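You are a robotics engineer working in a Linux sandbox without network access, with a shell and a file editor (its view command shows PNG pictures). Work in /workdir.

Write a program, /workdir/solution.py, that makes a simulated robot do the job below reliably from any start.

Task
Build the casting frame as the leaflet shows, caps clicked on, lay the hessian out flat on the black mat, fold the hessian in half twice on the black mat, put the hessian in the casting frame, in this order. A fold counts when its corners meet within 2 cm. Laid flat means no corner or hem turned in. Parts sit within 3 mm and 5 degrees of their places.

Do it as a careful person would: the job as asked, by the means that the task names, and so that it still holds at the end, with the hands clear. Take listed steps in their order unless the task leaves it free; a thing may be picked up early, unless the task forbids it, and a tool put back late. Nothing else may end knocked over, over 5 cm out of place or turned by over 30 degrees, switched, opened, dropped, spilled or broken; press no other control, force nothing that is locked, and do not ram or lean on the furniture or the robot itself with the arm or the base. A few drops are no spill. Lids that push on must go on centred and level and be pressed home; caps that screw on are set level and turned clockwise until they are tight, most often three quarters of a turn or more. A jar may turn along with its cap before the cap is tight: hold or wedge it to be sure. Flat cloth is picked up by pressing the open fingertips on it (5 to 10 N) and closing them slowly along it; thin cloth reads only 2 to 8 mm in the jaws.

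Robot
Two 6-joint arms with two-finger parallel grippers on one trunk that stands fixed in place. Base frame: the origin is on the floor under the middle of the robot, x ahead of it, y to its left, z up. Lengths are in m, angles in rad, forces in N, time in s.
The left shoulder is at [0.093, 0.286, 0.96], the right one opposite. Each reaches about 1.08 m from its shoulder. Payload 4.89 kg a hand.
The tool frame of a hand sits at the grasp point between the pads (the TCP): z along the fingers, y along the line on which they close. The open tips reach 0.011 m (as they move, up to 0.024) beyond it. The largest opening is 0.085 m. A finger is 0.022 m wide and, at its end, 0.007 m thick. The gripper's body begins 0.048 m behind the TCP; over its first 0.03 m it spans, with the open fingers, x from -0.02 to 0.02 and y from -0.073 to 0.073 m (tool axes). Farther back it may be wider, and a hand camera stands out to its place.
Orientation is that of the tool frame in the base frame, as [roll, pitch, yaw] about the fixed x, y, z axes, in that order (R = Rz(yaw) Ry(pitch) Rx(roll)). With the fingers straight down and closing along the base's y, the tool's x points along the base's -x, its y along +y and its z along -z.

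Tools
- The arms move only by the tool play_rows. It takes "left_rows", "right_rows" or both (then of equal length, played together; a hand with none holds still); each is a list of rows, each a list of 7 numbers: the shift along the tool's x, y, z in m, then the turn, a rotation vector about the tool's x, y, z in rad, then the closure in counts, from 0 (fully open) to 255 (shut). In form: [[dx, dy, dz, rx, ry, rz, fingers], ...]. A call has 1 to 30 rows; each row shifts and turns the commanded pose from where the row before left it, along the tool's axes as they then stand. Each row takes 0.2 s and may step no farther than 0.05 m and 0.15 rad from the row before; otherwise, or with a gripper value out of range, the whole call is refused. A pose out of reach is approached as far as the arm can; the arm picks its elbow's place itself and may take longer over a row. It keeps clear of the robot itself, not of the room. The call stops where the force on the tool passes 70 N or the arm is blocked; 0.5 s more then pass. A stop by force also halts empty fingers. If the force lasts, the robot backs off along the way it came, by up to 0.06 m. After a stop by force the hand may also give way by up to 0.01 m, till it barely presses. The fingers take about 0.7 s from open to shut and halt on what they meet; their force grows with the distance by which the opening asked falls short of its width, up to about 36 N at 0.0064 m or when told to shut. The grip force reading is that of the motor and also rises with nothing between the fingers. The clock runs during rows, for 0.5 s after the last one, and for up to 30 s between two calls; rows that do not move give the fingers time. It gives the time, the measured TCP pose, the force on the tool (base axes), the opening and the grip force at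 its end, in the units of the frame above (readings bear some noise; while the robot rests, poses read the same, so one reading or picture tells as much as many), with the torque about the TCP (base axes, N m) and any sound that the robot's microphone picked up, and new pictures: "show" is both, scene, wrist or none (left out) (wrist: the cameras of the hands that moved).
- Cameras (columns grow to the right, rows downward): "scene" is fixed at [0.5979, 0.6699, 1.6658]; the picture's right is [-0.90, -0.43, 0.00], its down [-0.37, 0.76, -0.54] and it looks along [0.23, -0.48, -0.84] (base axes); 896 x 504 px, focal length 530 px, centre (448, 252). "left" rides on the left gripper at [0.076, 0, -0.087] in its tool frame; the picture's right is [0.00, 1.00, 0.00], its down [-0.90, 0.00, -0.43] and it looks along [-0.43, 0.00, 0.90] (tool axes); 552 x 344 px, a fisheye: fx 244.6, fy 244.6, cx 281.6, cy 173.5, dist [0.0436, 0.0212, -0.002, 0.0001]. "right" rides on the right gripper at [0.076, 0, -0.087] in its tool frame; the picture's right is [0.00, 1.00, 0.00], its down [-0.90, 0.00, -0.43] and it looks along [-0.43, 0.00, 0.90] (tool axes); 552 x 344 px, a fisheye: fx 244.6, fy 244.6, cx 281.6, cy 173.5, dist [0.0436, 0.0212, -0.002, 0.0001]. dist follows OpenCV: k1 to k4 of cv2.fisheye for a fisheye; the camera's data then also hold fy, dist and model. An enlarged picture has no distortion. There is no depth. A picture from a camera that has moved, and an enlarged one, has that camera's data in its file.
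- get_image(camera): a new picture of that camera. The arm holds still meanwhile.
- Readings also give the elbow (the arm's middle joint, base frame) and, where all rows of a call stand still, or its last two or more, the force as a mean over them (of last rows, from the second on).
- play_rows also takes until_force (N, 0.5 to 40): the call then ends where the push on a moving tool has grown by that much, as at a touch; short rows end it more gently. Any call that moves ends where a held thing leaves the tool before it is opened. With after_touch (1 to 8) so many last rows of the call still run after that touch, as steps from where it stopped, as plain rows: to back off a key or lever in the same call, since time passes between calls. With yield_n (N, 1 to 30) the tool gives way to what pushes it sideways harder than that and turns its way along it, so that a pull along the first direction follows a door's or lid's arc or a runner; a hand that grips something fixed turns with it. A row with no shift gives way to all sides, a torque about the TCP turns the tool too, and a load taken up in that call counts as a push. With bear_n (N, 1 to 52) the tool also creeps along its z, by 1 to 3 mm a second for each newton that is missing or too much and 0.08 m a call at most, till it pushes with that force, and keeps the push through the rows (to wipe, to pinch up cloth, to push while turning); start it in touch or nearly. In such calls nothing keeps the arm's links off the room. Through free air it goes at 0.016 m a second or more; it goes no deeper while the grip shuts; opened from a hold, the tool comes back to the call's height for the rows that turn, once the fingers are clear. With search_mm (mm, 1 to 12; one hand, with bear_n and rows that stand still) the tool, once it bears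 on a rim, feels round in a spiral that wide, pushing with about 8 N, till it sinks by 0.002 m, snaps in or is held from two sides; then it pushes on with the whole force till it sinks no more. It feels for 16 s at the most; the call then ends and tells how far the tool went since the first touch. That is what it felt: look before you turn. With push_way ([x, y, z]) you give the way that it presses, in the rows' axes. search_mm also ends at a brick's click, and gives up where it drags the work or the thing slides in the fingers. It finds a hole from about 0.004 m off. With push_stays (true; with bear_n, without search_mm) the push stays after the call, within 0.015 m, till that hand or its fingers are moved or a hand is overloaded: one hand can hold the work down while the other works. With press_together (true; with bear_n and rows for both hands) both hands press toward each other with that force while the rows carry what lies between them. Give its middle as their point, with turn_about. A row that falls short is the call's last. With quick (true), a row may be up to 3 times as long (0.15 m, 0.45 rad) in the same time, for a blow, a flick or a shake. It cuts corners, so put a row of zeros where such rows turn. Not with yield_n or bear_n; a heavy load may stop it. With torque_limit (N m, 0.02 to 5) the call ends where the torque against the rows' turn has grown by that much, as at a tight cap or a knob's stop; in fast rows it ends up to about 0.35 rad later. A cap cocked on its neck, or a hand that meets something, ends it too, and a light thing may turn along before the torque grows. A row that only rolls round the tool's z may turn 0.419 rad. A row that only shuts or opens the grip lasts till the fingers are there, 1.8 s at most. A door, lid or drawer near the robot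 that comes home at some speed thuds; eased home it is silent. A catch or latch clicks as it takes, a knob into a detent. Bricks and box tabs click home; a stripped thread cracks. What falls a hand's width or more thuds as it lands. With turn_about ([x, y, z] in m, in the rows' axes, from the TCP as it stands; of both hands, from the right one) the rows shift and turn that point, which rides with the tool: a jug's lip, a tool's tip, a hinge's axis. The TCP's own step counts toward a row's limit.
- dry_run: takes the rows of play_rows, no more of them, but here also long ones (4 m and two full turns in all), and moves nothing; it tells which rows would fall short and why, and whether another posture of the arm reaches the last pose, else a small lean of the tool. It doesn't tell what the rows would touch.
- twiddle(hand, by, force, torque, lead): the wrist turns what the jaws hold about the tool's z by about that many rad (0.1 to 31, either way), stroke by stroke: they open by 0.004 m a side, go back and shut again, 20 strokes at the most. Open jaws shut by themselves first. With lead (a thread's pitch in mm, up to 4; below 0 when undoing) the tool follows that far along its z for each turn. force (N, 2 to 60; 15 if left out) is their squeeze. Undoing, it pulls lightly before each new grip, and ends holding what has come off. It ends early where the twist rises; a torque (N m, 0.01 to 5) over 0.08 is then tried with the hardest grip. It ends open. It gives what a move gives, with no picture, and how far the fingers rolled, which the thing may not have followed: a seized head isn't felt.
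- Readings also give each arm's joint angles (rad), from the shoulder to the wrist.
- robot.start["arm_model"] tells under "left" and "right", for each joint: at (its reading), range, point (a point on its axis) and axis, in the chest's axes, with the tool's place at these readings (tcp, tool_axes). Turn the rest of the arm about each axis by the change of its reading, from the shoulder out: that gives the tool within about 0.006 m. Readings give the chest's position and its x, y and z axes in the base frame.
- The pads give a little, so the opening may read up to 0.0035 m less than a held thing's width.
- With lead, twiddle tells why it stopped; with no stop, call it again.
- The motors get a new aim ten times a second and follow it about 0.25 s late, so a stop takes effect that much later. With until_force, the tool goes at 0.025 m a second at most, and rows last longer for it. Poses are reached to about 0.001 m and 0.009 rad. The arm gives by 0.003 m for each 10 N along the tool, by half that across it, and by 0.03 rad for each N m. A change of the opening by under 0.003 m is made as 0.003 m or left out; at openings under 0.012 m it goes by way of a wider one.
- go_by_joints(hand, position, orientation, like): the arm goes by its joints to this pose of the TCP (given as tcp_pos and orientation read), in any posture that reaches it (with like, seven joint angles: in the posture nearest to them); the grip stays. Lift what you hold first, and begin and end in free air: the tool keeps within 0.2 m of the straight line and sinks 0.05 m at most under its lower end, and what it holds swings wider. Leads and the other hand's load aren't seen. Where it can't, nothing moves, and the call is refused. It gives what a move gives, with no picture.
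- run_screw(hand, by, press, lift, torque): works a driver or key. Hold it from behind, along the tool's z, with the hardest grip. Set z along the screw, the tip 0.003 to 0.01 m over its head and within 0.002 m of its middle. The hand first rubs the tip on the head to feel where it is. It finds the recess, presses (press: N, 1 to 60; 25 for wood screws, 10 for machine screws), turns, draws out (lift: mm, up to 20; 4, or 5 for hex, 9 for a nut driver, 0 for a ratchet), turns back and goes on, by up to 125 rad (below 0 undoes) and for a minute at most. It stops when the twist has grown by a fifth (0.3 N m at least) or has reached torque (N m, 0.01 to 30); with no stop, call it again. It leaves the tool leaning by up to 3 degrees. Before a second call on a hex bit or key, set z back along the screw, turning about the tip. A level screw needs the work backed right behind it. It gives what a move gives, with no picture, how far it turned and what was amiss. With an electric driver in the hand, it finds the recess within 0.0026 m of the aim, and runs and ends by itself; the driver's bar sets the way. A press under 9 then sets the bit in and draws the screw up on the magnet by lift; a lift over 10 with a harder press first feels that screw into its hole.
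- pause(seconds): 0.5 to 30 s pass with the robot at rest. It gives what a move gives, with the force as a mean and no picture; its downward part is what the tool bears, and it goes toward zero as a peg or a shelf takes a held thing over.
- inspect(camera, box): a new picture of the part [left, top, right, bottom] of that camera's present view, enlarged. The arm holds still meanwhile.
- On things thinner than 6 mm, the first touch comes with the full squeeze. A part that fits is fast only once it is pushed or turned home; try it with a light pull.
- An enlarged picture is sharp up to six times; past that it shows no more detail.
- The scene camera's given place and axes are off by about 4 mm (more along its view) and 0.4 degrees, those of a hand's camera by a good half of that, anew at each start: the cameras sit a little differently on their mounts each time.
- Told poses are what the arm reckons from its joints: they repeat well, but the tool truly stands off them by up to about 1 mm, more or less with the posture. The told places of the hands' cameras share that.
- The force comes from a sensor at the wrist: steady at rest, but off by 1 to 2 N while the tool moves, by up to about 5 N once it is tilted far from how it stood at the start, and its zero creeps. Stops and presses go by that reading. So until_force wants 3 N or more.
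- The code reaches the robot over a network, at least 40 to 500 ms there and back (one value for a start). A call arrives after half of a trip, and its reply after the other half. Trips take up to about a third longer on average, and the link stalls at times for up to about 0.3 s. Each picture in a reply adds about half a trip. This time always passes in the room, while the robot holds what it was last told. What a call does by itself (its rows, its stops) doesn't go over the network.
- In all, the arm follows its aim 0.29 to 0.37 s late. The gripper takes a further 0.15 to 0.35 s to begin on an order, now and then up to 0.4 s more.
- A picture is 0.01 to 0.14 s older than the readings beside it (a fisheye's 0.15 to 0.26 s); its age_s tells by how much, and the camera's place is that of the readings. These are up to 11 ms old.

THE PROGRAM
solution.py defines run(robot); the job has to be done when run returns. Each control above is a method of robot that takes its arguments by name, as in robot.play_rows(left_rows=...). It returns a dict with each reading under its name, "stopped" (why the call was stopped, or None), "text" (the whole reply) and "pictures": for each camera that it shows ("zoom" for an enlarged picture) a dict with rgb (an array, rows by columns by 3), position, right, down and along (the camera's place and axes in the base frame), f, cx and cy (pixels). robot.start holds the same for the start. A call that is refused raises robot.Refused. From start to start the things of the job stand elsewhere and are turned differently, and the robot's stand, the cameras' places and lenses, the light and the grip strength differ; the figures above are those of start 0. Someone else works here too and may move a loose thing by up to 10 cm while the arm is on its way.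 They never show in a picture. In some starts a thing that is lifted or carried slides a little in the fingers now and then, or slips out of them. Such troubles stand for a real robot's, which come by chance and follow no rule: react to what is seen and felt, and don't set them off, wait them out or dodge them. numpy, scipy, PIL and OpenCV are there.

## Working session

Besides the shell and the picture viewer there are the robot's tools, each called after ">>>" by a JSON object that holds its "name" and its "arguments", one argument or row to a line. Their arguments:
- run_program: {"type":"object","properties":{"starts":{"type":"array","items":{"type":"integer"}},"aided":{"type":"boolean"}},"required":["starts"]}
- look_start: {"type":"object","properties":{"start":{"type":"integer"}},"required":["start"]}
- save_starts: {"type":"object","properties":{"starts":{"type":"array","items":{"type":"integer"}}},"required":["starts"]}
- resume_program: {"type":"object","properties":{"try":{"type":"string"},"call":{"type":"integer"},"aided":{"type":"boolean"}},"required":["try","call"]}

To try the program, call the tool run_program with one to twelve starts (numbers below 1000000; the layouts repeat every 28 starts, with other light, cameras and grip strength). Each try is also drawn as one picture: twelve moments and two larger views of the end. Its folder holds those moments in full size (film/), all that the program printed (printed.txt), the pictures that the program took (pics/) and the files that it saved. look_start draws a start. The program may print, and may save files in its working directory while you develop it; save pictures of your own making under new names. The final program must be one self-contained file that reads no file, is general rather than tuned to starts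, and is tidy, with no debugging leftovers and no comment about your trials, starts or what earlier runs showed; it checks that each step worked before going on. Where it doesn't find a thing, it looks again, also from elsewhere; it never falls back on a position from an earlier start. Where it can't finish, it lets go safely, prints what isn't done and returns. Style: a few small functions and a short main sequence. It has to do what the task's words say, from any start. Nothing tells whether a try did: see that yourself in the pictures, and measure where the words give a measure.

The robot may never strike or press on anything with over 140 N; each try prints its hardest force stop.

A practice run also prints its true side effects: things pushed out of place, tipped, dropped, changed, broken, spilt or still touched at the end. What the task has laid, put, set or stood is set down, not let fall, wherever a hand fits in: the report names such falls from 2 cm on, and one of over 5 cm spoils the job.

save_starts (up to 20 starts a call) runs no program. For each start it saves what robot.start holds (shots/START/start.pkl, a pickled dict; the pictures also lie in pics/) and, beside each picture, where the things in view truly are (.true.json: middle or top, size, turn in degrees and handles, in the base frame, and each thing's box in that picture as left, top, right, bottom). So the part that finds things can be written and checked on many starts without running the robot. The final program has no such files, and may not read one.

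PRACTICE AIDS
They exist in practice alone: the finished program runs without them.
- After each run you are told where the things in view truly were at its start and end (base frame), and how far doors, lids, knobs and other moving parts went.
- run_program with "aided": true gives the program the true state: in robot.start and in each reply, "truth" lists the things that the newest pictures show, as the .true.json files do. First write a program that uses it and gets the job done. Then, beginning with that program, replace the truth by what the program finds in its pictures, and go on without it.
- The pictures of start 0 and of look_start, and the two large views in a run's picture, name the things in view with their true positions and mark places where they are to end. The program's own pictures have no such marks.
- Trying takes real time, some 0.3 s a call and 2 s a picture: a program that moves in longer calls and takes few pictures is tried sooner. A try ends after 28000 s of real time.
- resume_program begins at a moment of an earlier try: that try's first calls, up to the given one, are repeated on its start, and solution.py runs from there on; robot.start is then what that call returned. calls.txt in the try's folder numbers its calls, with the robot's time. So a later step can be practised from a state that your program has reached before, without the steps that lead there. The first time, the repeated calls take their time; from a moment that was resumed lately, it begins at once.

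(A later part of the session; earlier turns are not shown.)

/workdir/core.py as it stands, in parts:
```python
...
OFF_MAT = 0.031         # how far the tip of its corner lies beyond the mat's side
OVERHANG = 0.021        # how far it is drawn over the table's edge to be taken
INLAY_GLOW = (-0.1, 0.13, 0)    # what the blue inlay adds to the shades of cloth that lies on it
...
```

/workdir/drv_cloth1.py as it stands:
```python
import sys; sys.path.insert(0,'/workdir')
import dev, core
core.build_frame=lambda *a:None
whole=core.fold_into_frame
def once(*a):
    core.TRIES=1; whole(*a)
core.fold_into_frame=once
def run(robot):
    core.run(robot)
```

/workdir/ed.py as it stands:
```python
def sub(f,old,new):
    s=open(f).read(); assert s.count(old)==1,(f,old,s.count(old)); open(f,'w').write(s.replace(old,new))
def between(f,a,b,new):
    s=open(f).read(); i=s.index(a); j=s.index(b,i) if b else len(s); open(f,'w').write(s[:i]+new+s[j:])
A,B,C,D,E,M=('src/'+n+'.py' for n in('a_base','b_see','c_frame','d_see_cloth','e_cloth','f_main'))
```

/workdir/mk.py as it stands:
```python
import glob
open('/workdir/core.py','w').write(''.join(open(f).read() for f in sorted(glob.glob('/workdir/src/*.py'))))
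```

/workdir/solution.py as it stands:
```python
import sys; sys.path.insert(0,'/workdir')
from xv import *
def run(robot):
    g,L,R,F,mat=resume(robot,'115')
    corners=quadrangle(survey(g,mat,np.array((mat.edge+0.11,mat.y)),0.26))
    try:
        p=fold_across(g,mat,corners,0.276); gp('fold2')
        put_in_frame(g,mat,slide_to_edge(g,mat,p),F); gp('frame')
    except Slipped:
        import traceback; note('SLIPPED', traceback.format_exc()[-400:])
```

```bash
cd /workdir && cat src/a_base.py src/d_see_cloth.py && cat dev.py t_lay2.py
```

```text
"""Builds the casting frame, lays the hessian out, folds it twice and puts it in the frame.

A hand's pose is [x, y, z, yaw, lean_x, lean_y]: the TCP in m, then in degrees the turn about the
vertical and how far the fingertips lean toward +x and +y. The jaws close across the yaw's heading.
"""
import itertools
import re
from collections import namedtuple
from contextlib import suppress

import cv2
import numpy as np
from scipy.ndimage import gaussian_filter1d, minimum_filter1d
from scipy.optimize import least_squares
from scipy.spatial.transform import Rotation

OPEN = 0.085                    # widest opening of the jaws
TIP = 0.0235                    # how far the nearly shut fingertips reach beyond the TCP
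TABLE = 0.74                    # the table's height, till it is measured
CAMERA = np.array([0.076, 0, -0.087])
UP = np.array([0, 0, 1.0])


class Stuck(Exception):
    """A step of the job could not be done."""


class Unseen(Stuck):
    """A thing was not found from any side."""


class Slipped(Exception):
    """A move with the hessian went wrong; it has to be laid out anew."""


# ---------------------------------------------------------------- geometry

def unit(vector):
    return np.asarray(vector, float) / np.linalg.norm(vector)


def heading(degrees):
    return np.array([np.cos(np.radians(degrees)), np.sin(np.radians(degrees))])


def bearing(vector):
    return np.degrees(np.arctan2(vector[1], vector[0]))


def nearest(angle, to, period=180):
    """The angle, give or take whole periods, that lies nearest to another."""
    return to + (angle - to + period / 2) % period - period / 2


def apart(a, b):
    """Level distance between points."""
    return np.linalg.norm(np.asarray(a)[..., :2] - np.asarray(b)[..., :2], axis=-1)


def spin(yaw):
    return Rotation.from_euler('z', yaw, degrees=True).as_matrix()


def pose(xy, z, yaw=0, lean=(0, 0)):
    return np.array([xy[0], xy[1], z, yaw, *lean], float)


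def axes(at):
    """The tool's x, y and z at a pose, as columns."""
    lean = Rotation.from_rotvec([at[5], -at[4], 0], degrees=True).as_matrix()
    return lean @ spin(at[3]) @ np.diag([-1.0, 1, -1])


def pose_with(position, tool, yaw):
    """The pose that has these axes, its yaw nearest to the one given."""
    lean = heading(bearing(tool[:, 2])) * np.degrees(np.arccos(np.clip(-tool[2, 2], -1, 1)))
    return np.array([*position, nearest(-bearing(axes([0, 0, 0, 0, *lean]).T @ tool[:, 0]), yaw, 360), *lean])


def shifted(at, by):
    at = np.array(at, float)
    at[:len(by)] += by
    return at


def backed(at, distance):
    return shifted(at, -distance * axes(at)[:, 2])


# ---------------------------------------------------------------- arms

class Hand:
    def __init__(self, rig, name):
        self.rig, self.name = rig, name
        self.side = 1 if name == 'left' else -1
        self.root = np.array([0.06, 0.42 * self.side, 0.96])
        self.opening = self.width if self.read('gripper_force') < 5 else 0.0
        self.mount_error, self.cast = np.zeros(6), np.zeros(3)

    def read(self, name):
        return self.rig.state[f'{self.name}_{name}']

    @property
    def width(self):
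        return self.read('grip_width')

    @property
    def load(self):
        return np.r_[self.read('force'), self.read('ft_torque')]

    @property
    def pose(self):
        tool = Rotation.from_euler('xyz', self.read('orientation')).as_matrix()
        joints = np.degrees(self.read('joint angles'))
        return pose_with(self.read('tcp_pos'), tool, (joints[6] - joints[0]) * self.side)

    def holds(self, width):
        return self.opening < 0.003 and abs(self.width - width) < 0.004

    def slack(self, at):
        """How much farther the arm could stretch at a pose."""
        fingers = axes(at)[:, 2]
        wrist = at[:3] - 0.242 * fingers - self.root
        swing = bearing(wrist) + self.side * np.degrees(np.arcsin(0.134 / np.hypot(*wrist[:2])))
        forearm = wrist - 0.1 * unit(np.cross(fingers, [*heading(swing + 90), 0]))
        return 0.817 - np.hypot(forearm[:2] @ heading(swing), forearm[2])

    def reachable(self, at, margin=0.008):
        """The pose, leaning outward as far as the arm needs."""
        at = np.array(at, float)
        while self.slack(at) < margin and np.hypot(*at[4:]) < 65:
            at[4:] += 0.5 * unit((at[:3] - self.root)[:2])
        return at

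    def go(self, *goals, **options):
        return self.rig.move(*[{self: goal} for goal in goals], **options)

    def shift(self, *by, **options):
        return self.go(shifted(self.pose, by), **options)

    def settle(self, at):
        """Goes to a pose and takes out what is left of the arm's error."""
        for _ in range(4):
            self.go(at, still=1)
            error = np.abs(self.pose - at)
            if error[:3].max() < 0.0003 and error[3:].max() < 0.12:
                break

    def feel(self, to, force=4):
        """Moves gently toward a pose; tells whether something was met on the way."""
        return not self.go(to, step=0.005, until_force=force)

    def grip(self, opening, **options):
        self.go((None, opening), still=2, **options)

    def look(self, half=160, row=160):
        """An undistorted picture from the hand's camera."""
        box = [281 - half, row - half, 281 + half, row + half]
        picture = self.rig.robot.inspect(camera=self.name, box=box)['pictures']['zoom']
        return {**remounted(picture, self.mount_error), 'cast': self.cast}


class Rig:
    def __init__(self, robot):
        self.robot, self.state, self.sounds = robot, robot.start, []
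        self.left, self.right = Hand(self, 'left'), Hand(self, 'right')

    def move(self, *legs, step=0.04, turn=7.5, jaw=1.0, still=0, **options):
        """Plays legs, each {hand: pose or (pose, opening)}; tells whether they ran to their end."""
        ways = {hand: [np.r_[hand.pose, hand.opening]] for leg in legs for hand in leg}
        for leg in legs:
            changes = {}
            for hand, way in ways.items():
                at, opening = leg[hand] if isinstance(leg.get(hand), tuple) else (leg.get(hand), None)
                goal = np.r_[way[-1][:6] if at is None else hand.reachable(at),
                             way[-1][6] if opening is None else opening]
                changes[hand] = goal - way[-1]
            count = int(np.ceil(max(max(np.linalg.norm(d[:3]) / step, np.linalg.norm(d[3:6]) / turn,
                                        abs(d[6]) / jaw, 1e-3) for d in changes.values())))
            for hand, way in ways.items():
                between = [way[-1] + changes[hand] * (i + 1) / count for i in range(count)]
                way += [np.r_[hand.reachable(at[:6], 0.004), at[6]] for at in between]
        for way in ways.values():
            way += [way[-1]] * still
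        for first in range(0, len(way) - 1, 30):
            parts = {hand: way[first:first + 31] for hand, way in ways.items()}
            self.state = self.robot.play_rows(**{f'{h.name}_rows': rows(part) for h, part in parts.items()}, **options)
            self.sounds += re.findall(r'\w+', str(self.state.get('heard')))
            for hand, part in parts.items():
                hand.opening = part[-1][6]
            if self.state['stopped'] or any('out of reach' in key for key in self.state):
                return False
        return True


def rows(way):
    return [[*map(float, axes(a).T @ (b - a)[:3]),
             *map(float, Rotation.from_matrix(axes(a).T @ axes(b)).as_rotvec()),
             int(np.clip(round((0.0853 - b[6]) / 0.000334), 0, 255))] for a, b in zip(way, way[1:])]


# ---------------------------------------------------------------- pictures

def camera_axes(picture):
    return np.array([picture['right'], picture['down'], picture['along']]).T


def remounted(picture, error):
    """The picture with its camera shifted and turned by the error of its mount."""
    frame = camera_axes(picture)
    right, down, along = (frame @ Rotation.from_rotvec(error[3:]).as_matrix()).T
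    return {**picture, 'position': picture['position'] + frame @ error[:3], 'right': right, 'down': down, 'along': along}


def project(picture, points):
    local = (np.asarray(points, float) - picture['position']) @ camera_axes(picture)
    return local[..., :2] / np.maximum(local[..., 2:], 1e-3) * picture['f'] + (picture['cx'], picture['cy'])


def on_plane(picture, pixels, z):
    """Where the pixels' rays meet a level plane."""
    flat = (np.asarray(pixels, float) - (picture['cx'], picture['cy'])) / picture['f']
    rays = np.concatenate([flat, np.ones_like(flat[..., :1])], -1) @ camera_axes(picture).T
    return picture['position'] + rays * (z - picture['position'][2]) / rays[..., 2:]


def shades(picture):
    """Per pixel the logarithms of red over green, of blue over green, and of red."""
    red, green, blue = cv2.split(np.log(cv2.GaussianBlur(picture['rgb'].astype(np.float32), (0, 0), 0.9) + 2))
    return np.dstack([red - green, blue - green, red])


def sample(picture, image, points):
    """The image's values at a two-dimensional array of points; NaN outside the picture."""
    pixels = project(picture, points).astype(np.float32)
    return cv2.remap(image, pixels, None, cv2.INTER_LINEAR, borderValue=(np.nan,) * 4)


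def plane_grid(centre, half, z, cell):
    steps = np.arange(-half, half + cell / 2, cell)
    return np.dstack([*np.meshgrid(centre[0] + steps, centre[1] + steps, indexing='ij'), np.full((len(steps),) * 2, z)])


def disc(diameter):
    return cv2.getStructuringElement(cv2.MORPH_ELLIPSE, (diameter, diameter))


def blobs(mask, least=30):
    """The outlines of a mask's patches, largest first."""
    outlines = cv2.findContours(np.uint8(mask), cv2.RETR_EXTERNAL, cv2.CHAIN_APPROX_NONE)[0]
    return [o[:, 0] for o in sorted(outlines, key=cv2.contourArea, reverse=True) if cv2.contourArea(o) > least]


# ---------------------------------------------------------------- finding the mat and the hessian

HESSIAN = np.array([0.276, 0.254])
MAT = np.array([0.32, 0.37, 0.002])
Mat = namedtuple('Mat', 'near y z edge')            # x of its near side, y of its middle, its top, x of the table's edge


def runs_of(flags, along):
    """The stretches of a line over which flags hold, as (from, to)."""
    ends = np.flatnonzero(np.diff(np.r_[0, flags, 0])).reshape(-1, 2)
    return [(along[a], along[b - 1]) for a, b in ends if b - a > 8]


def see_mat(picture, z):
    """The black mat and the table's edge, told by the green of the table; or None."""
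    grid = plane_grid(on_plane(picture, (276, 200), z), 0.26, z, 0.001)
    redness, blueness, _ = cv2.split(sample(picture, shades(picture), grid))
    green = (redness + blueness < -0.18) & (2 * redness - blueness < 0.55)
    strips = runs_of(green[:, 160:360].mean(1) > 0.5, grid[:, 0, 0])
    if not strips:
        return None
    edge, near = strips[0]
    beside = (grid[:, 0, 0] > near + 0.01) & (grid[:, 0, 0] < near + 0.15)
    for right, left in runs_of(green[beside].mean(0) < 0.5, grid[0, :, 1]):
        if abs(left - right - MAT[1]) < 0.02:
            return Mat(near, (left + right) / 2, z, edge)
    return None


def colour_cast(picture, mat):
    """What the light and the camera add to all shades, told by the grey along the mat's near side."""
    points = [[(mat.near + 0.01, mat.y + y, mat.z) for y in np.linspace(-0.17, 0.17, 60)]]
    return np.nanmedian(sample(picture, shades(picture), points), (0, 1)) * (1, 1, 0)


def see_hessian(picture, low, high, z):
    """The hessian's outline within a box, anticlockwise with a point every mm; or None."""
    grid = plane_grid(np.add(low, high) / 2, np.subtract(high, low).max() / 2, z, 0.0007)
    image = np.nan_to_num(sample(picture, shades(picture), grid) - picture['cast'])
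    redness, blueness, light = cv2.split(image)
    inside = np.all((grid[..., :2] > low) & (grid[..., :2] < high), -1)
    cloth = blobs(cv2.erode(np.uint8(inside & (blueness < -0.27) & (redness > 0.07)), disc(9)), 1500)
    if sum(map(cv2.contourArea, cloth)) < 8000:
        return None
    seeds = np.int32(cv2.erode(np.uint8((blueness > -0.14) | (redness < -0.08)), disc(5)) | ~inside)
    cv2.fillPoly(seeds, cloth, 2)
    regions = cv2.watershed(np.uint8(np.clip(np.dstack([light * 45, 128 + 120 * image[..., :2]]), 0, 255)), seeds)
    pixels = blobs(cv2.morphologyEx(np.uint8(regions != 1), cv2.MORPH_OPEN, disc(3)))[0]
    outline = gaussian_filter1d(grid[pixels[:, 1], pixels[:, 0], :2], 1.5, axis=0, mode='wrap')
    way = np.r_[0, np.cumsum(apart(outline[1:], outline[:-1]))]
    return np.array([np.interp(np.arange(0, way[-1], 0.001), way, part) for part in outline.T]).T


def is_puckered(picture, outline, z):
    """Whether a dark crease shows within the outline, as beside a corner that is tucked under."""
    grid = plane_grid(outline.mean(0), 0.2, z, 0.001)
    light = np.nan_to_num(sample(picture, shades(picture), grid)[..., 2])
    within = cv2.fillPoly(np.zeros(light.shape, np.uint8), [np.int32(1000 * (outline - grid[0, 0, :2])[:, ::-1])], 1)
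    return (cv2.morphologyEx(light, cv2.MORPH_BLACKHAT, disc(9)) * cv2.erode(within, disc(9))).max() > 0.2


def sharp_corners(outline):
    """The outline's corners, as (index, bearing into the cloth, angle)."""
    def arms(reach):
        ahead, behind = (np.roll(outline, k, 0) - outline for k in (-reach, reach))
        return bearing(ahead.T), (bearing(behind.T) - bearing(ahead.T)) % 360
    (_, close), (ahead, wide) = arms(10), arms(25)
    tips = (close == minimum_filter1d(close, 41, mode='wrap')) & (wide < 150)
    return [(i, ahead[i] + wide[i] / 2, wide[i]) for i in np.flatnonzero(tips)]


def quadrangle(outline):
    """Where the four sides' lines meet: near left, near right, far right, far left."""
    centre, _, turn = cv2.minAreaRect(np.float32(outline))
    lines = []
    for facing in nearest(turn, 0, 90) + np.array([90, 180, 270, 0]):
        out, along = (outline - centre) @ heading(facing), (outline - centre) @ heading(facing + 90)
        side = outline[(out > 0) & (np.abs(along) < 0.75 * along.max())]
        dx, dy, x, y = cv2.fitLine(np.float32(side * 1000), cv2.DIST_L1, 0, 0.01, 0.01).ravel()
        lines.append(np.cross((x / 1000, y / 1000, 1), (dx, dy, 0)))
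    meets = np.cross(lines, np.roll(lines, -1, 0))
    return meets[:, :2] / meets[:, 2:]


def extent(corners):
    """A quadrangle's length away from the robot and its width."""
    return apart(corners, np.roll(corners, 1, 0)).reshape(2, 2).mean(0)


def is_oblong(outline, size, slack, rounding):
    """Whether an outline fills an oblong of a size, right into its corners."""
    corners = quadrangle(outline)
    filled = cv2.contourArea(np.float32(outline)) / cv2.contourArea(np.float32(corners))
    blunt = apart(outline[:, None], corners).min(0).max()
    misfit = np.abs(np.sort(extent(corners)) - np.sort(size)).max()
    note('oblong', corners, extent(corners), filled, blunt, misfit)
    return misfit < slack and blunt < rounding and abs(filled - 1) < 0.04
"""development hooks: logging, saving of pictures, truth"""
import sys,pickle,time,os
sys.path.insert(0,'/workdir')
import numpy as np, core
from core import *
np.set_printoptions(precision=4,suppress=True,linewidth=200)
T0=time.time()
class D: n=0; calls=0; truth=None; rig=None; log=open('log.txt','w'); quiet=()
def fmt(a):
    if isinstance(a,Hand): return f"{a.name[0].upper()}{np.round(a.pose[:3],4)}{np.round(a.pose[3:],1)} F{a.read('force')} T{a.read('ft_torque')} w={a.width}"
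    if isinstance(a,(float,np.floating)): return '%.4f'%a
    return str(a).replace('\n','')
def note(*a):
    s=f'[{D.calls} p{D.n} {time.time()-T0:.0f}s] '+' '.join(map(fmt,a)); D.log.write(s+'\n'); D.log.flush()
core.note=note
class Spy:
    def __init__(s,r): s.r=r; s.start=r.start; s.Refused=r.Refused
    def __getattr__(s,k):
        f=getattr(s.r,k)
        def call(**kw):
            rep=f(**kw); D.calls+=1
            if rep.get('truth'): D.truth=rep['truth']
            if k in('inspect','get_image'):
                D.n+=1; p=dict(list(rep['pictures'].values())[0]); p['truth']=rep.get('truth'); p['cam']=kw['camera']
                if D.rig: p['read']={k:v for k,v in D.rig.state.items() if k not in('pictures','text','arm_model','truth')}; p['cast']=getattr(D.rig,kw['camera']).cast if kw['camera']!='scene' else None; p['err']=getattr(D.rig,kw['camera']).mount_error.copy() if kw['camera']!='scene' else None
                pickle.dump(p,open('p%03d.pkl'%D.n,'wb'))
            else:
                ex={a:v for a,v in rep.items() if 'joints allow' not in a and not a.startswith(('stops so','stopped in','left_','right_','chest','time_s','text','pictures','truth')) and v is not None and 'as much as was asked' not in str(v)}
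                if ex: note('   *',str(ex)[:300])
            return rep
        return call
def rig_for(robot):
    D.rig=Rig(Spy(robot)); return D.rig
def truth(name): return [t for t in D.truth or [] if t['name']==name]
def scene(rig,P=(0.785,-0.015,0.78),r=100):
    if not hasattr(D,'sc'): D.sc=rig.robot.r.get_image(camera='scene')['pictures']['scene']; D.calls+=1
    u,v=project(D.sc,P); return rig.robot.inspect(camera='scene',box=[int(b) for b in (max(0,u-r),max(0,v-r),min(895,u+r),min(503,v+r))])
core.truth=truth
def diag_truth():
    t=truth('hessian')
    if not t: return None
    c=np.array(t[0]['own_corners']); return np.linalg.norm(c[0]-c[2])-np.linalg.norm(c[1]-c[3])
core.diag_truth=diag_truth
def gp(tag):
    t=truth('hessian')
    if t:
        c=np.array(t[0]['own_corners'])
        note('GAPS',tag,' '.join(f'{i}{j}:{int(1000*np.linalg.norm(c[i]-c[j]))}' for i,j in itertools.combinations(range(4),2) if np.linalg.norm(c[i]-c[j])<0.08),'c',np.round(c*1000).astype(int).tolist(),t[0]['lies_open'],t[0]['top_z'])
core.gp=gp
def G(g,t): g.robot.get_image(camera='scene'); gp(t)
core.G=G
core.rig_for=rig_for
def save_state(rig,F,mat): pickle.dump((tuple(F),tuple(mat),(rig.left.mount_error,rig.left.cast,rig.right.cast)),open('state.pk','wb'))
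core.save_state=save_state
import sys,glob,re,ast,numpy as np,itertools
# corners 2 and 3 (the upper half) against the lower half's mean, in mm
for d in sorted(glob.glob(f'runs/{sys.argv[1]}_*'),key=lambda d:int(d.split('start')[1])):
    out=[]
    for l in open(d+'/log.txt'):
        m=re.search(r'GAPS (\w+).* c (\[\[.*\]\])',l)
        if 'SLIPPED' in l: break
        if ' pinch L' in l and out: out.append('w'+l.split('w=')[1].strip()[3:])
        if not m or not re.search(sys.argv[2],m[1]): continue
        c=np.array(ast.literal_eval(m[2])); r=np.round(c-c[:2].mean(0)).astype(int)
        out.append(m[1][:4]+(f' {(c[1]-c[0])[:2].tolist()}{(c[2]-c[3])[:2].tolist()}' if m[1]=='fold1' else f' {r[3][:2].tolist()}{r[2][:2].tolist()}').replace(', ',','))
    print(d.split('start')[1],' '.join(out))
```

```bash
cd /workdir && cat > e_tmp.py <<'E'
from ed import *
sub(E,"OVERHANG = 0.021 ","OVERHANG = 0.025 ")
E
python3 e_tmp.py && python3 mk.py && cp drv_cloth1.py solution.py && nproc
```

```text
2
```

>>> {"name": "run_program", "arguments": {
  "starts": [113,114,115,117,118,119,120,121,122,123],
  "aided": true
}}

```text
start 113: the program ran to its end; ended at 273 s after 116 calls; force stops 0; side effects: none; picture: runs/140_start113/film.png
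truly, at the start (base frame, m): long fence middle [0.947, 0.317, 0.758], turned -89.0 degrees; short fence middle [0.977, 0.056, 0.758], turned -92.0 degrees; long fence middle [1.003, 0.32, 0.758], turned -91.0 degrees; short fence middle [1.025, 0.028, 0.758], turned -92.0 degrees; pin cap middle [0.654, 0.462, 0.749], turned 1.0 degrees; pin cap middle [0.71, 0.489, 0.749], turned 7.0 degrees; pin cap middle [0.808, 0.453, 0.749], turned 16.0 degrees; pin cap middle [0.947, 0.47, 0.749], turned -6.0 degrees; hessian middle [0.782, -0.016, 0.759], its own corners [[0.764, 0.093, 0.743], [0.796, -0.004, 0.743], [0.867, -0.114, 0.743], [0.679, -0.031, 0.743]], 35% lying open; black mat top [0.785, -0.015, 0.742], turned -90.0 degrees; casting frame top [0.77, 0.305, 0.761], turned -90.0 degrees; red peg middle [0.79, -0.26, 0.748], turned -95.0 degrees
truly, at the end (base frame, m): long fence middle [0.947, 0.317, 0.758], turned -89.0 degrees; short fence middle [0.977, 0.056, 0.758], turned -92.0 degrees; long fence middle [1.003, 0.32, 0.758], turned -91.0 degrees; short fence middle [1.025, 0.028, 0.758], turned -92.0 degrees; pin cap middle [0.654, 0.462, 0.749], turned 1.0 degrees; pin cap middle [0.71, 0.489, 0.749], turned 7.0 degrees; pin cap middle [0.808, 0.453, 0.749], turned 16.0 degrees; pin cap middle [0.947, 0.47, 0.749], turned -6.0 degrees; hessian middle [0.662, -0.02, 0.746], its own corners [[0.592, 0.038, 0.741], [0.587, 0.034, 0.742], [0.599, 0.037, 0.744], [0.598, 0.036, 0.746]], 28% lying open; black mat top [0.785, -0.015, 0.742], turned -90.0 degrees; casting frame top [0.77, 0.305, 0.761], turned -90.0 degrees; red peg middle [0.79, -0.26, 0.748], turned -95.0 degrees; yellow peg middle [0.85, -0.26, 0.748], turned -86.0 degrees; grey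 t-shirt middle [0.894, -0.53, 0.742], its own corners (two of the hem, then the upper outer ends) [[0.634, -0.712, 0.742], [0.634, -0.348, 0.743], [1.021, -0.255, 0.743], [1.021, -0.805, 0.743]], the middle of its top edge [1.118, -0.53, 0.742], 100% lying open
Not done: lay out and fold the hessian and put it in the frame (the hessian kept slipping).

start 114: the program ran to its end; ended at 289 s after 118 calls; force stops 0; side effects: none; picture: runs/140_start114/film.png
truly, at the start (base frame, m): long fence middle [0.936, 0.335, 0.758], turned -96.0 degrees; short fence middle [0.979, 0.015, 0.758], turned -86.0 degrees; long fence middle [1.018, 0.332, 0.758], turned -93.0 degrees; short fence middle [1.033, 0.025, 0.758], turned -94.0 degrees; pin cap middle [0.642, 0.46, 0.749], turned -31.0 degrees; pin cap middle [0.733, 0.477, 0.749], turned 5.0 degrees; pin cap middle [0.804, 0.496, 0.749], turned 8.0 degrees; pin cap middle [0.852, 0.492, 0.749], turned -10.0 degrees; hessian middle [0.782, -0.016, 0.759], its own corners [[0.764, 0.093, 0.743], [0.796, -0.004, 0.743], [0.867, -0.114, 0.743], [0.679, -0.031, 0.743]], 35% lying open; black mat top [0.785, -0.015, 0.742], turned -90.0 degrees; casting frame top [0.77, 0.305, 0.761], turned -90.0 degrees; red peg middle [0.79, -0.26, 0.748], turned -95.0 degrees; yellow peg middle [0.85, -0.26, 0.748], turned -86.0 degrees
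truly, at the end (base frame, m): long fence middle [0.936, 0.335, 0.758], turned -96.0 degrees; short fence middle [0.979, 0.015, 0.758], turned -86.0 degrees; long fence middle [1.018, 0.332, 0.758], turned -93.0 degrees; short fence middle [1.033, 0.025, 0.758], turned -94.0 degrees; pin cap middle [0.642, 0.46, 0.749], turned -31.0 degrees; pin cap middle [0.733, 0.477, 0.749], turned 5.0 degrees; pin cap middle [0.804, 0.496, 0.749], turned 8.0 degrees; pin cap middle [0.852, 0.492, 0.749], turned -10.0 degrees; hessian middle [0.669, -0.01, 0.747], its own corners [[0.657, 0.09, 0.743], [0.649, 0.085, 0.746], [0.575, 0.016, 0.738], [0.575, 0.012, 0.741]], 34% lying open; black mat top [0.785, -0.015, 0.742], turned -90.0 degrees; casting frame top [0.77, 0.305, 0.761], turned -90.0 degrees; red peg middle [0.79, -0.26, 0.748], turned -95.0 degrees; yellow peg middle [0.85, -0.26, 0.748], turned -86.0 degrees; grey t-shirt middle [0.894, -0.53, 0.742], its own corners (two of the hem, then the upper outer ends) [[0.634, -0.712, 0.742], [0.634, -0.348, 0.743], [1.021, -0.255, 0.743], [1.021, -0.805, 0.743]], the middle of its top edge [1.118, -0.53, 0.742], 100% lying open
Not done: lay out and fold the hessian and put it in the frame (the hessian kept slipping).

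start 115: the program ran to its end; ended at 273 s after 117 calls; force stops 0; side effects: none; picture: runs/140_start115/film.png
truly, at the start (base frame, m): long fence middle [0.944, 0.293, 0.759], turned -92.0 degrees; short fence middle [0.984, 0.016, 0.758], turned -93.0 degrees; long fence middle [1.025, 0.327, 0.758], turned -75.0 degrees; short fence middle [1.044, 0.019, 0.758], turned -88.0 degrees; pin cap middle [0.723, 0.47, 0.749], turned 18.0 degrees; pin cap middle [0.687, 0.496, 0.749], turned 1.0 degrees; pin cap middle [0.924, 0.457, 0.749], turned 5.0 degrees; pin cap middle [0.872, 0.49, 0.749], turned 31.0 degrees; hessian middle [0.782, -0.016, 0.759], its own corners [[0.764, 0.093, 0.743], [0.796, -0.004, 0.743], [0.867, -0.114, 0.743], [0.679, -0.031, 0.743]], 35% lying open; black mat top [0.785, -0.015, 0.742], turned -90.0 degrees; casting frame top [0.77, 0.305, 0.761], turned -90.0 degrees; red peg middle [0.79, -0.26, 0.748], turned -95.0 degrees; yellow peg middle [0.85, -0.26, 0.748], turned -86.0 degrees
truly, at the end (base frame, m): long fence middle [0.944, 0.293, 0.759], turned -92.0 degrees; short fence middle [0.984, 0.016, 0.758], turned -93.0 degrees; long fence middle [1.025, 0.327, 0.758], turned -75.0 degrees; short fence middle [1.044, 0.019, 0.758], turned -88.0 degrees; pin cap middle [0.723, 0.47, 0.749], turned 18.0 degrees; pin cap middle [0.687, 0.496, 0.749], turned 1.0 degrees; pin cap middle [0.924, 0.457, 0.749], turned 5.0 degrees; pin cap middle [0.872, 0.49, 0.749], turned 31.0 degrees; hessian middle [0.658, -0.022, 0.746], its own corners [[0.592, 0.038, 0.741], [0.588, 0.033, 0.742], [0.597, 0.039, 0.745], [0.596, 0.037, 0.747]], 27% lying open; black mat top [0.785, -0.015, 0.742], turned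 -90.0 degrees; casting frame top [0.77, 0.305, 0.761], turned -90.0 degrees; red peg middle [0.79, -0.26, 0.748], turned -95.0 degrees; yellow peg middle [0.85, -0.26, 0.748], turned -86.0 degrees; grey t-shirt middle [0.894, -0.53, 0.742], its own corners (two of the hem, then the upper outer ends) [[0.634, -0.712, 0.742], [0.634, -0.348, 0.743], [1.021, -0.255, 0.743], [1.021, -0.805, 0.743]], the middle of its top edge [1.118, -0.53, 0.742], 100% lying open
Not done: lay out and fold the hessian and put it in the frame (the hessian kept slipping).

start 117: the program ran to its end; ended at 303 s after 118 calls; force stops 0; side effects: none; picture: runs/140_start117/film.png
truly, at the start (base frame, m): long fence middle [0.934, 0.347, 0.758], turned -86.0 degrees; short fence middle [0.987, 0.051, 0.758], turned -88.0 degrees; long fence middle [0.993, 0.315, 0.758], turned -97.0 degrees; short fence middle [1.03, 0.02, 0.758], turned -90.0 degrees; pin cap middle [0.646, 0.475, 0.749], turned -5.0 degrees; pin cap middle [0.774, 0.486, 0.749], turned -21.0 degrees; pin cap middle [0.706, 0.49, 0.749], turned 7.0 degrees; pin cap middle [0.828, 0.503, 0.749], turned -2.0 degrees; hessian middle [0.782, -0.016, 0.759], its own corners [[0.764, 0.093, 0.743], [0.796, -0.004, 0.743], [0.867, -0.114, 0.743], [0.679, -0.031, 0.743]], 35% lying open; black mat top [0.785, -0.015, 0.742], turned -90.0 degrees; casting frame top [0.77, 0.305, 0.761], turned -90.0 degrees
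truly, at the end (base frame, m): long fence middle [0.934, 0.347, 0.758], turned -86.0 degrees; short fence middle [0.987, 0.051, 0.758], turned -88.0 degrees; long fence middle [0.993, 0.315, 0.758], turned -97.0 degrees; short fence middle [1.03, 0.02, 0.758], turned -90.0 degrees; pin cap middle [0.646, 0.475, 0.749], turned -5.0 degrees; pin cap middle [0.774, 0.486, 0.749], turned -21.0 degrees; pin cap middle [0.706, 0.49, 0.749], turned 7.0 degrees; pin cap middle [0.828, 0.503, 0.749], turned -2.0 degrees; hessian middle [0.719, 0.016, 0.746], its own corners [[0.692, 0.102, 0.743], [0.684, 0.1, 0.743], [0.689, 0.094, 0.746], [0.682, 0.089, 0.748]], 29% lying open; black mat top [0.785, -0.015, 0.742], turned -90.0 degrees; casting frame top [0.77, 0.305, 0.761], turned -90.0 degrees; red peg middle [0.79, -0.26, 0.748], turned -95.0 degrees; yellow peg middle [0.85, -0.26, 0.748], turned -86.0 degrees; grey t-shirt middle [0.894, -0.53, 0.742], its own corners (two of the hem, then the upper outer ends) [[0.634, -0.712, 0.742], [0.634, -0.348, 0.743], [1.021, -0.255, 0.743], [1.021, -0.805, 0.743]], the middle of its top edge [1.118, -0.53, 0.742], 100% lying open
Not done: lay out and fold the hessian and put it in the frame (the hessian kept slipping).

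start 118: the program ran to its end; ended at 274 s after 117 calls; force stops 0; side effects: none; picture: runs/140_start118/film.png
truly, at the start (base frame, m): long fence middle [0.948, 0.293, 0.759], turned -88.0 degrees; short fence middle [0.981, 0.041, 0.758], turned -92.0 degrees; long fence middle [1.025, 0.312, 0.758], turned -103.0 degrees; short fence middle [1.03, 0.056, 0.758], turned -93.0 degrees; pin cap middle [0.62, 0.449, 0.749], turned 13.0 degrees; pin cap middle [0.749, 0.456, 0.749], turned -32.0 degrees; pin cap middle [0.746, 0.497, 0.749], turned 23.0 degrees; pin cap middle [0.942, 0.473, 0.749], turned 10.0 degrees; hessian middle [0.782, -0.016, 0.759], its own corners [[0.764, 0.093, 0.743], [0.796, -0.004, 0.743], [0.867, -0.114, 0.743], [0.679, -0.031, 0.743]], 35% lying open; black mat top [0.785, -0.015, 0.742], turned -90.0 degrees; casting frame top [0.77, 0.305, 0.761], turned -90.0 degrees
truly, at the end (base frame, m): long fence middle [0.948, 0.293, 0.759], turned -88.0 degrees; short fence middle [0.981, 0.041, 0.758], turned -92.0 degrees; long fence middle [1.025, 0.312, 0.758], turned -103.0 degrees; short fence middle [1.03, 0.056, 0.758], turned -93.0 degrees; pin cap middle [0.62, 0.449, 0.749], turned 13.0 degrees; pin cap middle [0.749, 0.456, 0.749], turned -32.0 degrees; pin cap middle [0.746, 0.497, 0.749], turned 23.0 degrees; pin cap middle [0.942, 0.473, 0.749], turned 10.0 degrees; hessian middle [0.659, -0.025, 0.745], its own corners [[0.588, 0.031, 0.741], [0.585, 0.026, 0.741], [0.592, 0.024, 0.748], [0.592, 0.025, 0.749]], 28% lying open; black mat top [0.785, -0.015, 0.742], turned -90.0 degrees; casting frame top [0.77, 0.305, 0.761], turned -90.0 degrees; red peg middle [0.79, -0.26, 0.748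], turned -95.0 degrees; yellow peg middle [0.85, -0.26, 0.748], turned -86.0 degrees; grey t-shirt middle [0.894, -0.53, 0.742], its own corners (two of the hem, then the upper outer ends) [[0.634, -0.712, 0.742], [0.634, -0.348, 0.743], [1.021, -0.255, 0.743], [1.021, -0.805, 0.743]], the middle of its top edge [1.118, -0.53, 0.742], 100% lying open
Not done: lay out and fold the hessian and put it in the frame (the hessian kept slipping).

start 119: the program ran to its end; ended at 294 s after 120 calls; force stops 0; side effects: none; picture: runs/140_start119/film.png
truly, at the start (base frame, m): long fence middle [0.943, 0.278, 0.759], turned -85.0 degrees; short fence middle [0.982, 0.015, 0.758], turned -92.0 degrees; long fence middle [0.998, 0.296, 0.758], turned -86.0 degrees; short fence middle [1.03, 0.02, 0.758], turned -90.0 degrees; pin cap middle [0.642, 0.486, 0.749], turned -10.0 degrees; pin cap middle [0.697, 0.462, 0.749], turned -15.0 degrees; pin cap middle [0.921, 0.476, 0.749], turned 12.0 degrees; pin cap middle [0.74, 0.494, 0.749], turned -4.0 degrees; hessian middle [0.782, -0.016, 0.759], its own corners [[0.764, 0.093, 0.743], [0.796, -0.004, 0.743], [0.867, -0.114, 0.743], [0.679, -0.031, 0.743]], 35% lying open; black mat top [0.785, -0.015, 0.742], turned -90.0 degrees; casting frame top [0.77, 0.305, 0.761], turned -90.0 degrees; red peg middle [0.79, -0.26, 0.748], turned -95.0 degrees
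truly, at the end (base frame, m): long fence middle [0.943, 0.278, 0.759], turned -85.0 degrees; short fence middle [0.982, 0.015, 0.758], turned -92.0 degrees; long fence middle [0.998, 0.296, 0.758], turned -86.0 degrees; short fence middle [1.03, 0.02, 0.758], turned -90.0 degrees; pin cap middle [0.642, 0.486, 0.749], turned -10.0 degrees; pin cap middle [0.697, 0.462, 0.749], turned -15.0 degrees; pin cap middle [0.921, 0.476, 0.749], turned 12.0 degrees; pin cap middle [0.74, 0.494, 0.749], turned -4.0 degrees; hessian middle [0.663, -0.039, 0.745], its own corners [[0.594, 0.021, 0.741], [0.592, 0.018, 0.742], [0.599, 0.018, 0.744], [0.6, 0.016, 0.746]], 28% lying open; black mat top [0.785, -0.015, 0.742], turned -90.0 degrees; casting frame top [0.77, 0.305, 0.761], turned -90.0 degrees; red peg middle [0.79, -0.26, 0.748], turned -95.0 degrees; yellow peg middle [0.85, -0.26, 0.748], turned -86.0 degrees; grey t-shirt middle [0.894, -0.53, 0.742], its own corners (two of the hem, then the upper outer ends) [[0.634, -0.712, 0.742], [0.634, -0.348, 0.743], [1.021, -0.255, 0.743], [1.021, -0.805, 0.743]], the middle of its top edge [1.118, -0.53, 0.742], 100% lying open
Not done: lay out and fold the hessian and put it in the frame (the hessian kept slipping).

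start 120: the program ran to its end; ended at 285 s after 129 calls; force stops 0; side effects: none; picture: runs/140_start120/film.png
truly, at the start (base frame, m): long fence middle [0.953, 0.33, 0.758], turned -88.0 degrees; short fence middle [0.985, 0.023, 0.758], turned -88.0 degrees; long fence middle [1.026, 0.291, 0.758], turned -91.0 degrees; short fence middle [1.03, 0.02, 0.758], turned -90.0 degrees; pin cap middle [0.656, 0.474, 0.749], turned -30.0 degrees; pin cap middle [0.733, 0.471, 0.749], turned -27.0 degrees; pin cap middle [0.806, 0.451, 0.749], turned 3.0 degrees; pin cap middle [0.921, 0.483, 0.749], turned -10.0 degrees; hessian middle [0.782, -0.016, 0.759], its own corners [[0.764, 0.093, 0.743], [0.796, -0.004, 0.743], [0.867, -0.114, 0.743], [0.679, -0.031, 0.743]], 35% lying open; black mat top [0.785, -0.015, 0.742], turned -90.0 degrees; casting frame top [0.77, 0.305, 0.761], turned -90.0 degrees; red peg middle [0.79, -0.26, 0.748], turned -95.0 degrees; yellow peg middle [0.85, -0.26, 0.748], turned -86.0 degrees
truly, at the end (base frame, m): long fence middle [0.953, 0.33, 0.758], turned -88.0 degrees; short fence middle [0.985, 0.023, 0.758], turned -88.0 degrees; long fence middle [1.026, 0.291, 0.758], turned -91.0 degrees; short fence middle [1.03, 0.02, 0.758], turned -90.0 degrees; pin cap middle [0.656, 0.474, 0.749], turned -30.0 degrees; pin cap middle [0.733, 0.471, 0.749], turned -27.0 degrees; pin cap middle [0.806, 0.451, 0.749], turned 3.0 degrees; pin cap middle [0.921, 0.483, 0.749], turned -10.0 degrees; hessian middle [0.656, -0.021, 0.745], its own corners [[0.582, 0.03, 0.742], [0.58, 0.027, 0.743], [0.587, 0.031, 0.746], [0.588, 0.03, 0.748]], 27% lying open; black mat top [0.785, -0.015, 0.742],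 turned -90.0 degrees; casting frame top [0.77, 0.305, 0.761], turned -90.0 degrees; red peg middle [0.79, -0.26, 0.748], turned -95.0 degrees; yellow peg middle [0.85, -0.26, 0.748], turned -86.0 degrees; grey t-shirt middle [0.894, -0.53, 0.742], its own corners (two of the hem, then the upper outer ends) [[0.634, -0.712, 0.742], [0.634, -0.348, 0.743], [1.021, -0.255, 0.743], [1.021, -0.805, 0.743]], the middle of its top edge [1.118, -0.53, 0.742], 100% lying open
Not done: lay out and fold the hessian and put it in the frame (the hessian kept slipping).

start 121: the program ran to its end; ended at 292 s after 114 calls; force stops 0; side effects: none; picture: runs/140_start121/film.png
truly, at the start (base frame, m): long fence middle [0.958, 0.301, 0.758], turned -90.0 degrees; short fence middle [0.987, 0.039, 0.758], turned -95.0 degrees; long fence middle [0.993, 0.302, 0.758], turned -90.0 degrees; short fence middle [1.03, 0.02, 0.758], turned -90.0 degrees; pin cap middle [0.662, 0.451, 0.749], turned 19.0 degrees; pin cap middle [0.716, 0.491, 0.749], turned 28.0 degrees; pin cap middle [0.801, 0.481, 0.749], turned -32.0 degrees; pin cap middle [0.843, 0.459, 0.749], turned 21.0 degrees; hessian middle [0.782, -0.016, 0.759], its own corners [[0.764, 0.093, 0.743], [0.796, -0.004, 0.743], [0.867, -0.114, 0.743], [0.679, -0.031, 0.743]], 35% lying open; black mat top [0.785, -0.015, 0.742], turned -90.0 degrees; casting frame top [0.77, 0.305, 0.761], turned -90.0 degrees; red peg middle [0.79, -0.26, 0.748], turned -95.0 degrees
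truly, at the end (base frame, m): long fence middle [0.958, 0.301, 0.758], turned -90.0 degrees; short fence middle [0.987, 0.039, 0.758], turned -95.0 degrees; long fence middle [0.993, 0.302, 0.758], turned -90.0 degrees; short fence middle [1.03, 0.02, 0.758], turned -90.0 degrees; pin cap middle [0.662, 0.451, 0.749], turned 19.0 degrees; pin cap middle [0.716, 0.491, 0.749], turned 28.0 degrees; pin cap middle [0.801, 0.481, 0.749], turned -32.0 degrees; pin cap middle [0.843, 0.459, 0.749], turned 21.0 degrees; hessian middle [0.657, -0.031, 0.746], its own corners [[0.591, 0.029, 0.741], [0.585, 0.023, 0.741], [0.585, 0.019, 0.743], [0.586, 0.017, 0.745]], 28% lying open; black mat top [0.785, -0.015, 0.742], turned -90.0 degrees; casting frame top [0.77, 0.305, 0.761], turned -90.0 degrees; red peg middle [0.79, -0.26, 0.748], turned -95.0 degrees; yellow peg middle [0.85, -0.26, 0.748], turned -86.0 degrees; grey t-shirt middle [0.894, -0.53, 0.742], its own corners (two of the hem, then the upper outer ends) [[0.634, -0.712, 0.742], [0.634, -0.348, 0.743], [1.021, -0.255, 0.743], [1.021, -0.805, 0.743]], the middle of its top edge [1.118, -0.53, 0.742], 100% lying open
Not done: lay out and fold the hessian and put it in the frame (the hessian kept slipping).

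start 122: the program ran to its end; ended at 268 s after 117 calls; force stops 0; side effects: none; picture: runs/140_start122/film.png
truly, at the start (base frame, m): long fence middle [0.953, 0.342, 0.758], turned -88.0 degrees; short fence middle [0.98, 0.02, 0.758], turned -90.0 degrees; long fence middle [1.017, 0.282, 0.758], turned -96.0 degrees; short fence middle [1.03, 0.02, 0.758], turned -90.0 degrees; pin cap middle [0.634, 0.468, 0.749], turned 38.0 degrees; pin cap middle [0.753, 0.497, 0.749], turned 8.0 degrees; pin cap middle [0.811, 0.475, 0.749], turned 1.0 degrees; pin cap middle [0.893, 0.449, 0.749], turned -10.0 degrees; hessian middle [0.782, -0.016, 0.759], its own corners [[0.764, 0.093, 0.743], [0.796, -0.004, 0.743], [0.867, -0.114, 0.743], [0.679, -0.031, 0.743]], 35% lying open; black mat top [0.785, -0.015, 0.742], turned -90.0 degrees; casting frame top [0.77, 0.305, 0.761], turned -90.0 degrees; red peg middle [0.79, -0.26, 0.748], turned -95.0 degrees; yellow peg middle [0.85, -0.26, 0.748], turned -86.0 degrees
truly, at the end (base frame, m): long fence middle [0.953, 0.342, 0.758], turned -88.0 degrees; short fence middle [0.98, 0.02, 0.758], turned -90.0 degrees; long fence middle [1.017, 0.282, 0.758], turned -96.0 degrees; short fence middle [1.03, 0.02, 0.758], turned -90.0 degrees; pin cap middle [0.634, 0.468, 0.749], turned 38.0 degrees; pin cap middle [0.753, 0.497, 0.749], turned 8.0 degrees; pin cap middle [0.811, 0.475, 0.749], turned 1.0 degrees; pin cap middle [0.893, 0.449, 0.749], turned -10.0 degrees; hessian middle [0.663, -0.021, 0.746], its own corners [[0.592, 0.037, 0.741], [0.588, 0.033, 0.741], [0.602, 0.036, 0.745], [0.599, 0.034, 0.749]], 28% lying open; black mat top [0.785, -0.015, 0.742], turned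 -90.0 degrees; casting frame top [0.77, 0.305, 0.761], turned -90.0 degrees; red peg middle [0.79, -0.26, 0.748], turned -95.0 degrees; yellow peg middle [0.85, -0.26, 0.748], turned -86.0 degrees; grey t-shirt middle [0.894, -0.53, 0.742], its own corners (two of the hem, then the upper outer ends) [[0.634, -0.712, 0.742], [0.634, -0.348, 0.743], [1.021, -0.255, 0.743], [1.021, -0.805, 0.743]], the middle of its top edge [1.118, -0.53, 0.742], 100% lying open
Not done: lay out and fold the hessian and put it in the frame (the hessian kept slipping).

start 123: the program ran to its end; ended at 377 s after 148 calls; force stops 0; side effects: none; picture: runs/140_start123/film.png
truly, at the start (base frame, m): long fence middle [0.939, 0.339, 0.758], turned -89.0 degrees; short fence middle [0.977, 0.027, 0.758], turned -90.0 degrees; long fence middle [1.011, 0.31, 0.758], turned -96.0 degrees; short fence middle [1.012, 0.051, 0.758], turned -90.0 degrees; pin cap middle [0.71, 0.507, 0.749], turned -17.0 degrees; pin cap middle [0.674, 0.468, 0.749], turned -26.0 degrees; pin cap middle [0.76, 0.472, 0.749], turned 24.0 degrees; pin cap middle [0.869, 0.5, 0.749], turned 18.0 degrees; hessian middle [0.782, -0.016, 0.759], its own corners [[0.764, 0.093, 0.743], [0.796, -0.004, 0.743], [0.867, -0.114, 0.743], [0.679, -0.031, 0.743]], 35% lying open; black mat top [0.785, -0.015, 0.742], turned -90.0 degrees; casting frame top [0.77, 0.305, 0.761], turned -90.0 degrees; red peg middle [0.79, -0.26, 0.748], turned -95.0 degrees
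truly, at the end (base frame, m): long fence middle [0.939, 0.339, 0.758], turned -89.0 degrees; short fence middle [0.977, 0.027, 0.758], turned -90.0 degrees; long fence middle [1.011, 0.31, 0.758], turned -96.0 degrees; short fence middle [1.012, 0.051, 0.758], turned -90.0 degrees; pin cap middle [0.71, 0.507, 0.749], turned -17.0 degrees; pin cap middle [0.674, 0.468, 0.749], turned -26.0 degrees; pin cap middle [0.76, 0.472, 0.749], turned 24.0 degrees; pin cap middle [0.869, 0.5, 0.749], turned 18.0 degrees; hessian middle [0.657, -0.029, 0.745], its own corners [[0.586, 0.027, 0.741], [0.583, 0.022, 0.741], [0.592, 0.022, 0.747], [0.589, 0.023, 0.748]], 28% lying open; black mat top [0.785, -0.015, 0.742], turned -90.0 degrees; casting frame top [0.77, 0.305, 0.761], turned -90.0 degrees; red peg middle [0.79, -0.26, 0.748], turned -95.0 degrees; yellow peg middle [0.85, -0.26, 0.748], turned -86.0 degrees; grey t-shirt middle [0.894, -0.53, 0.742], its own corners (two of the hem, then the upper outer ends) [[0.634, -0.712, 0.742], [0.634, -0.348, 0.743], [1.021, -0.255, 0.743], [1.021, -0.805, 0.743]], the middle of its top edge [1.118, -0.53, 0.742], 100% lying open
Not done: lay out and fold the hessian and put it in the frame (the hessian kept slipping).
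```

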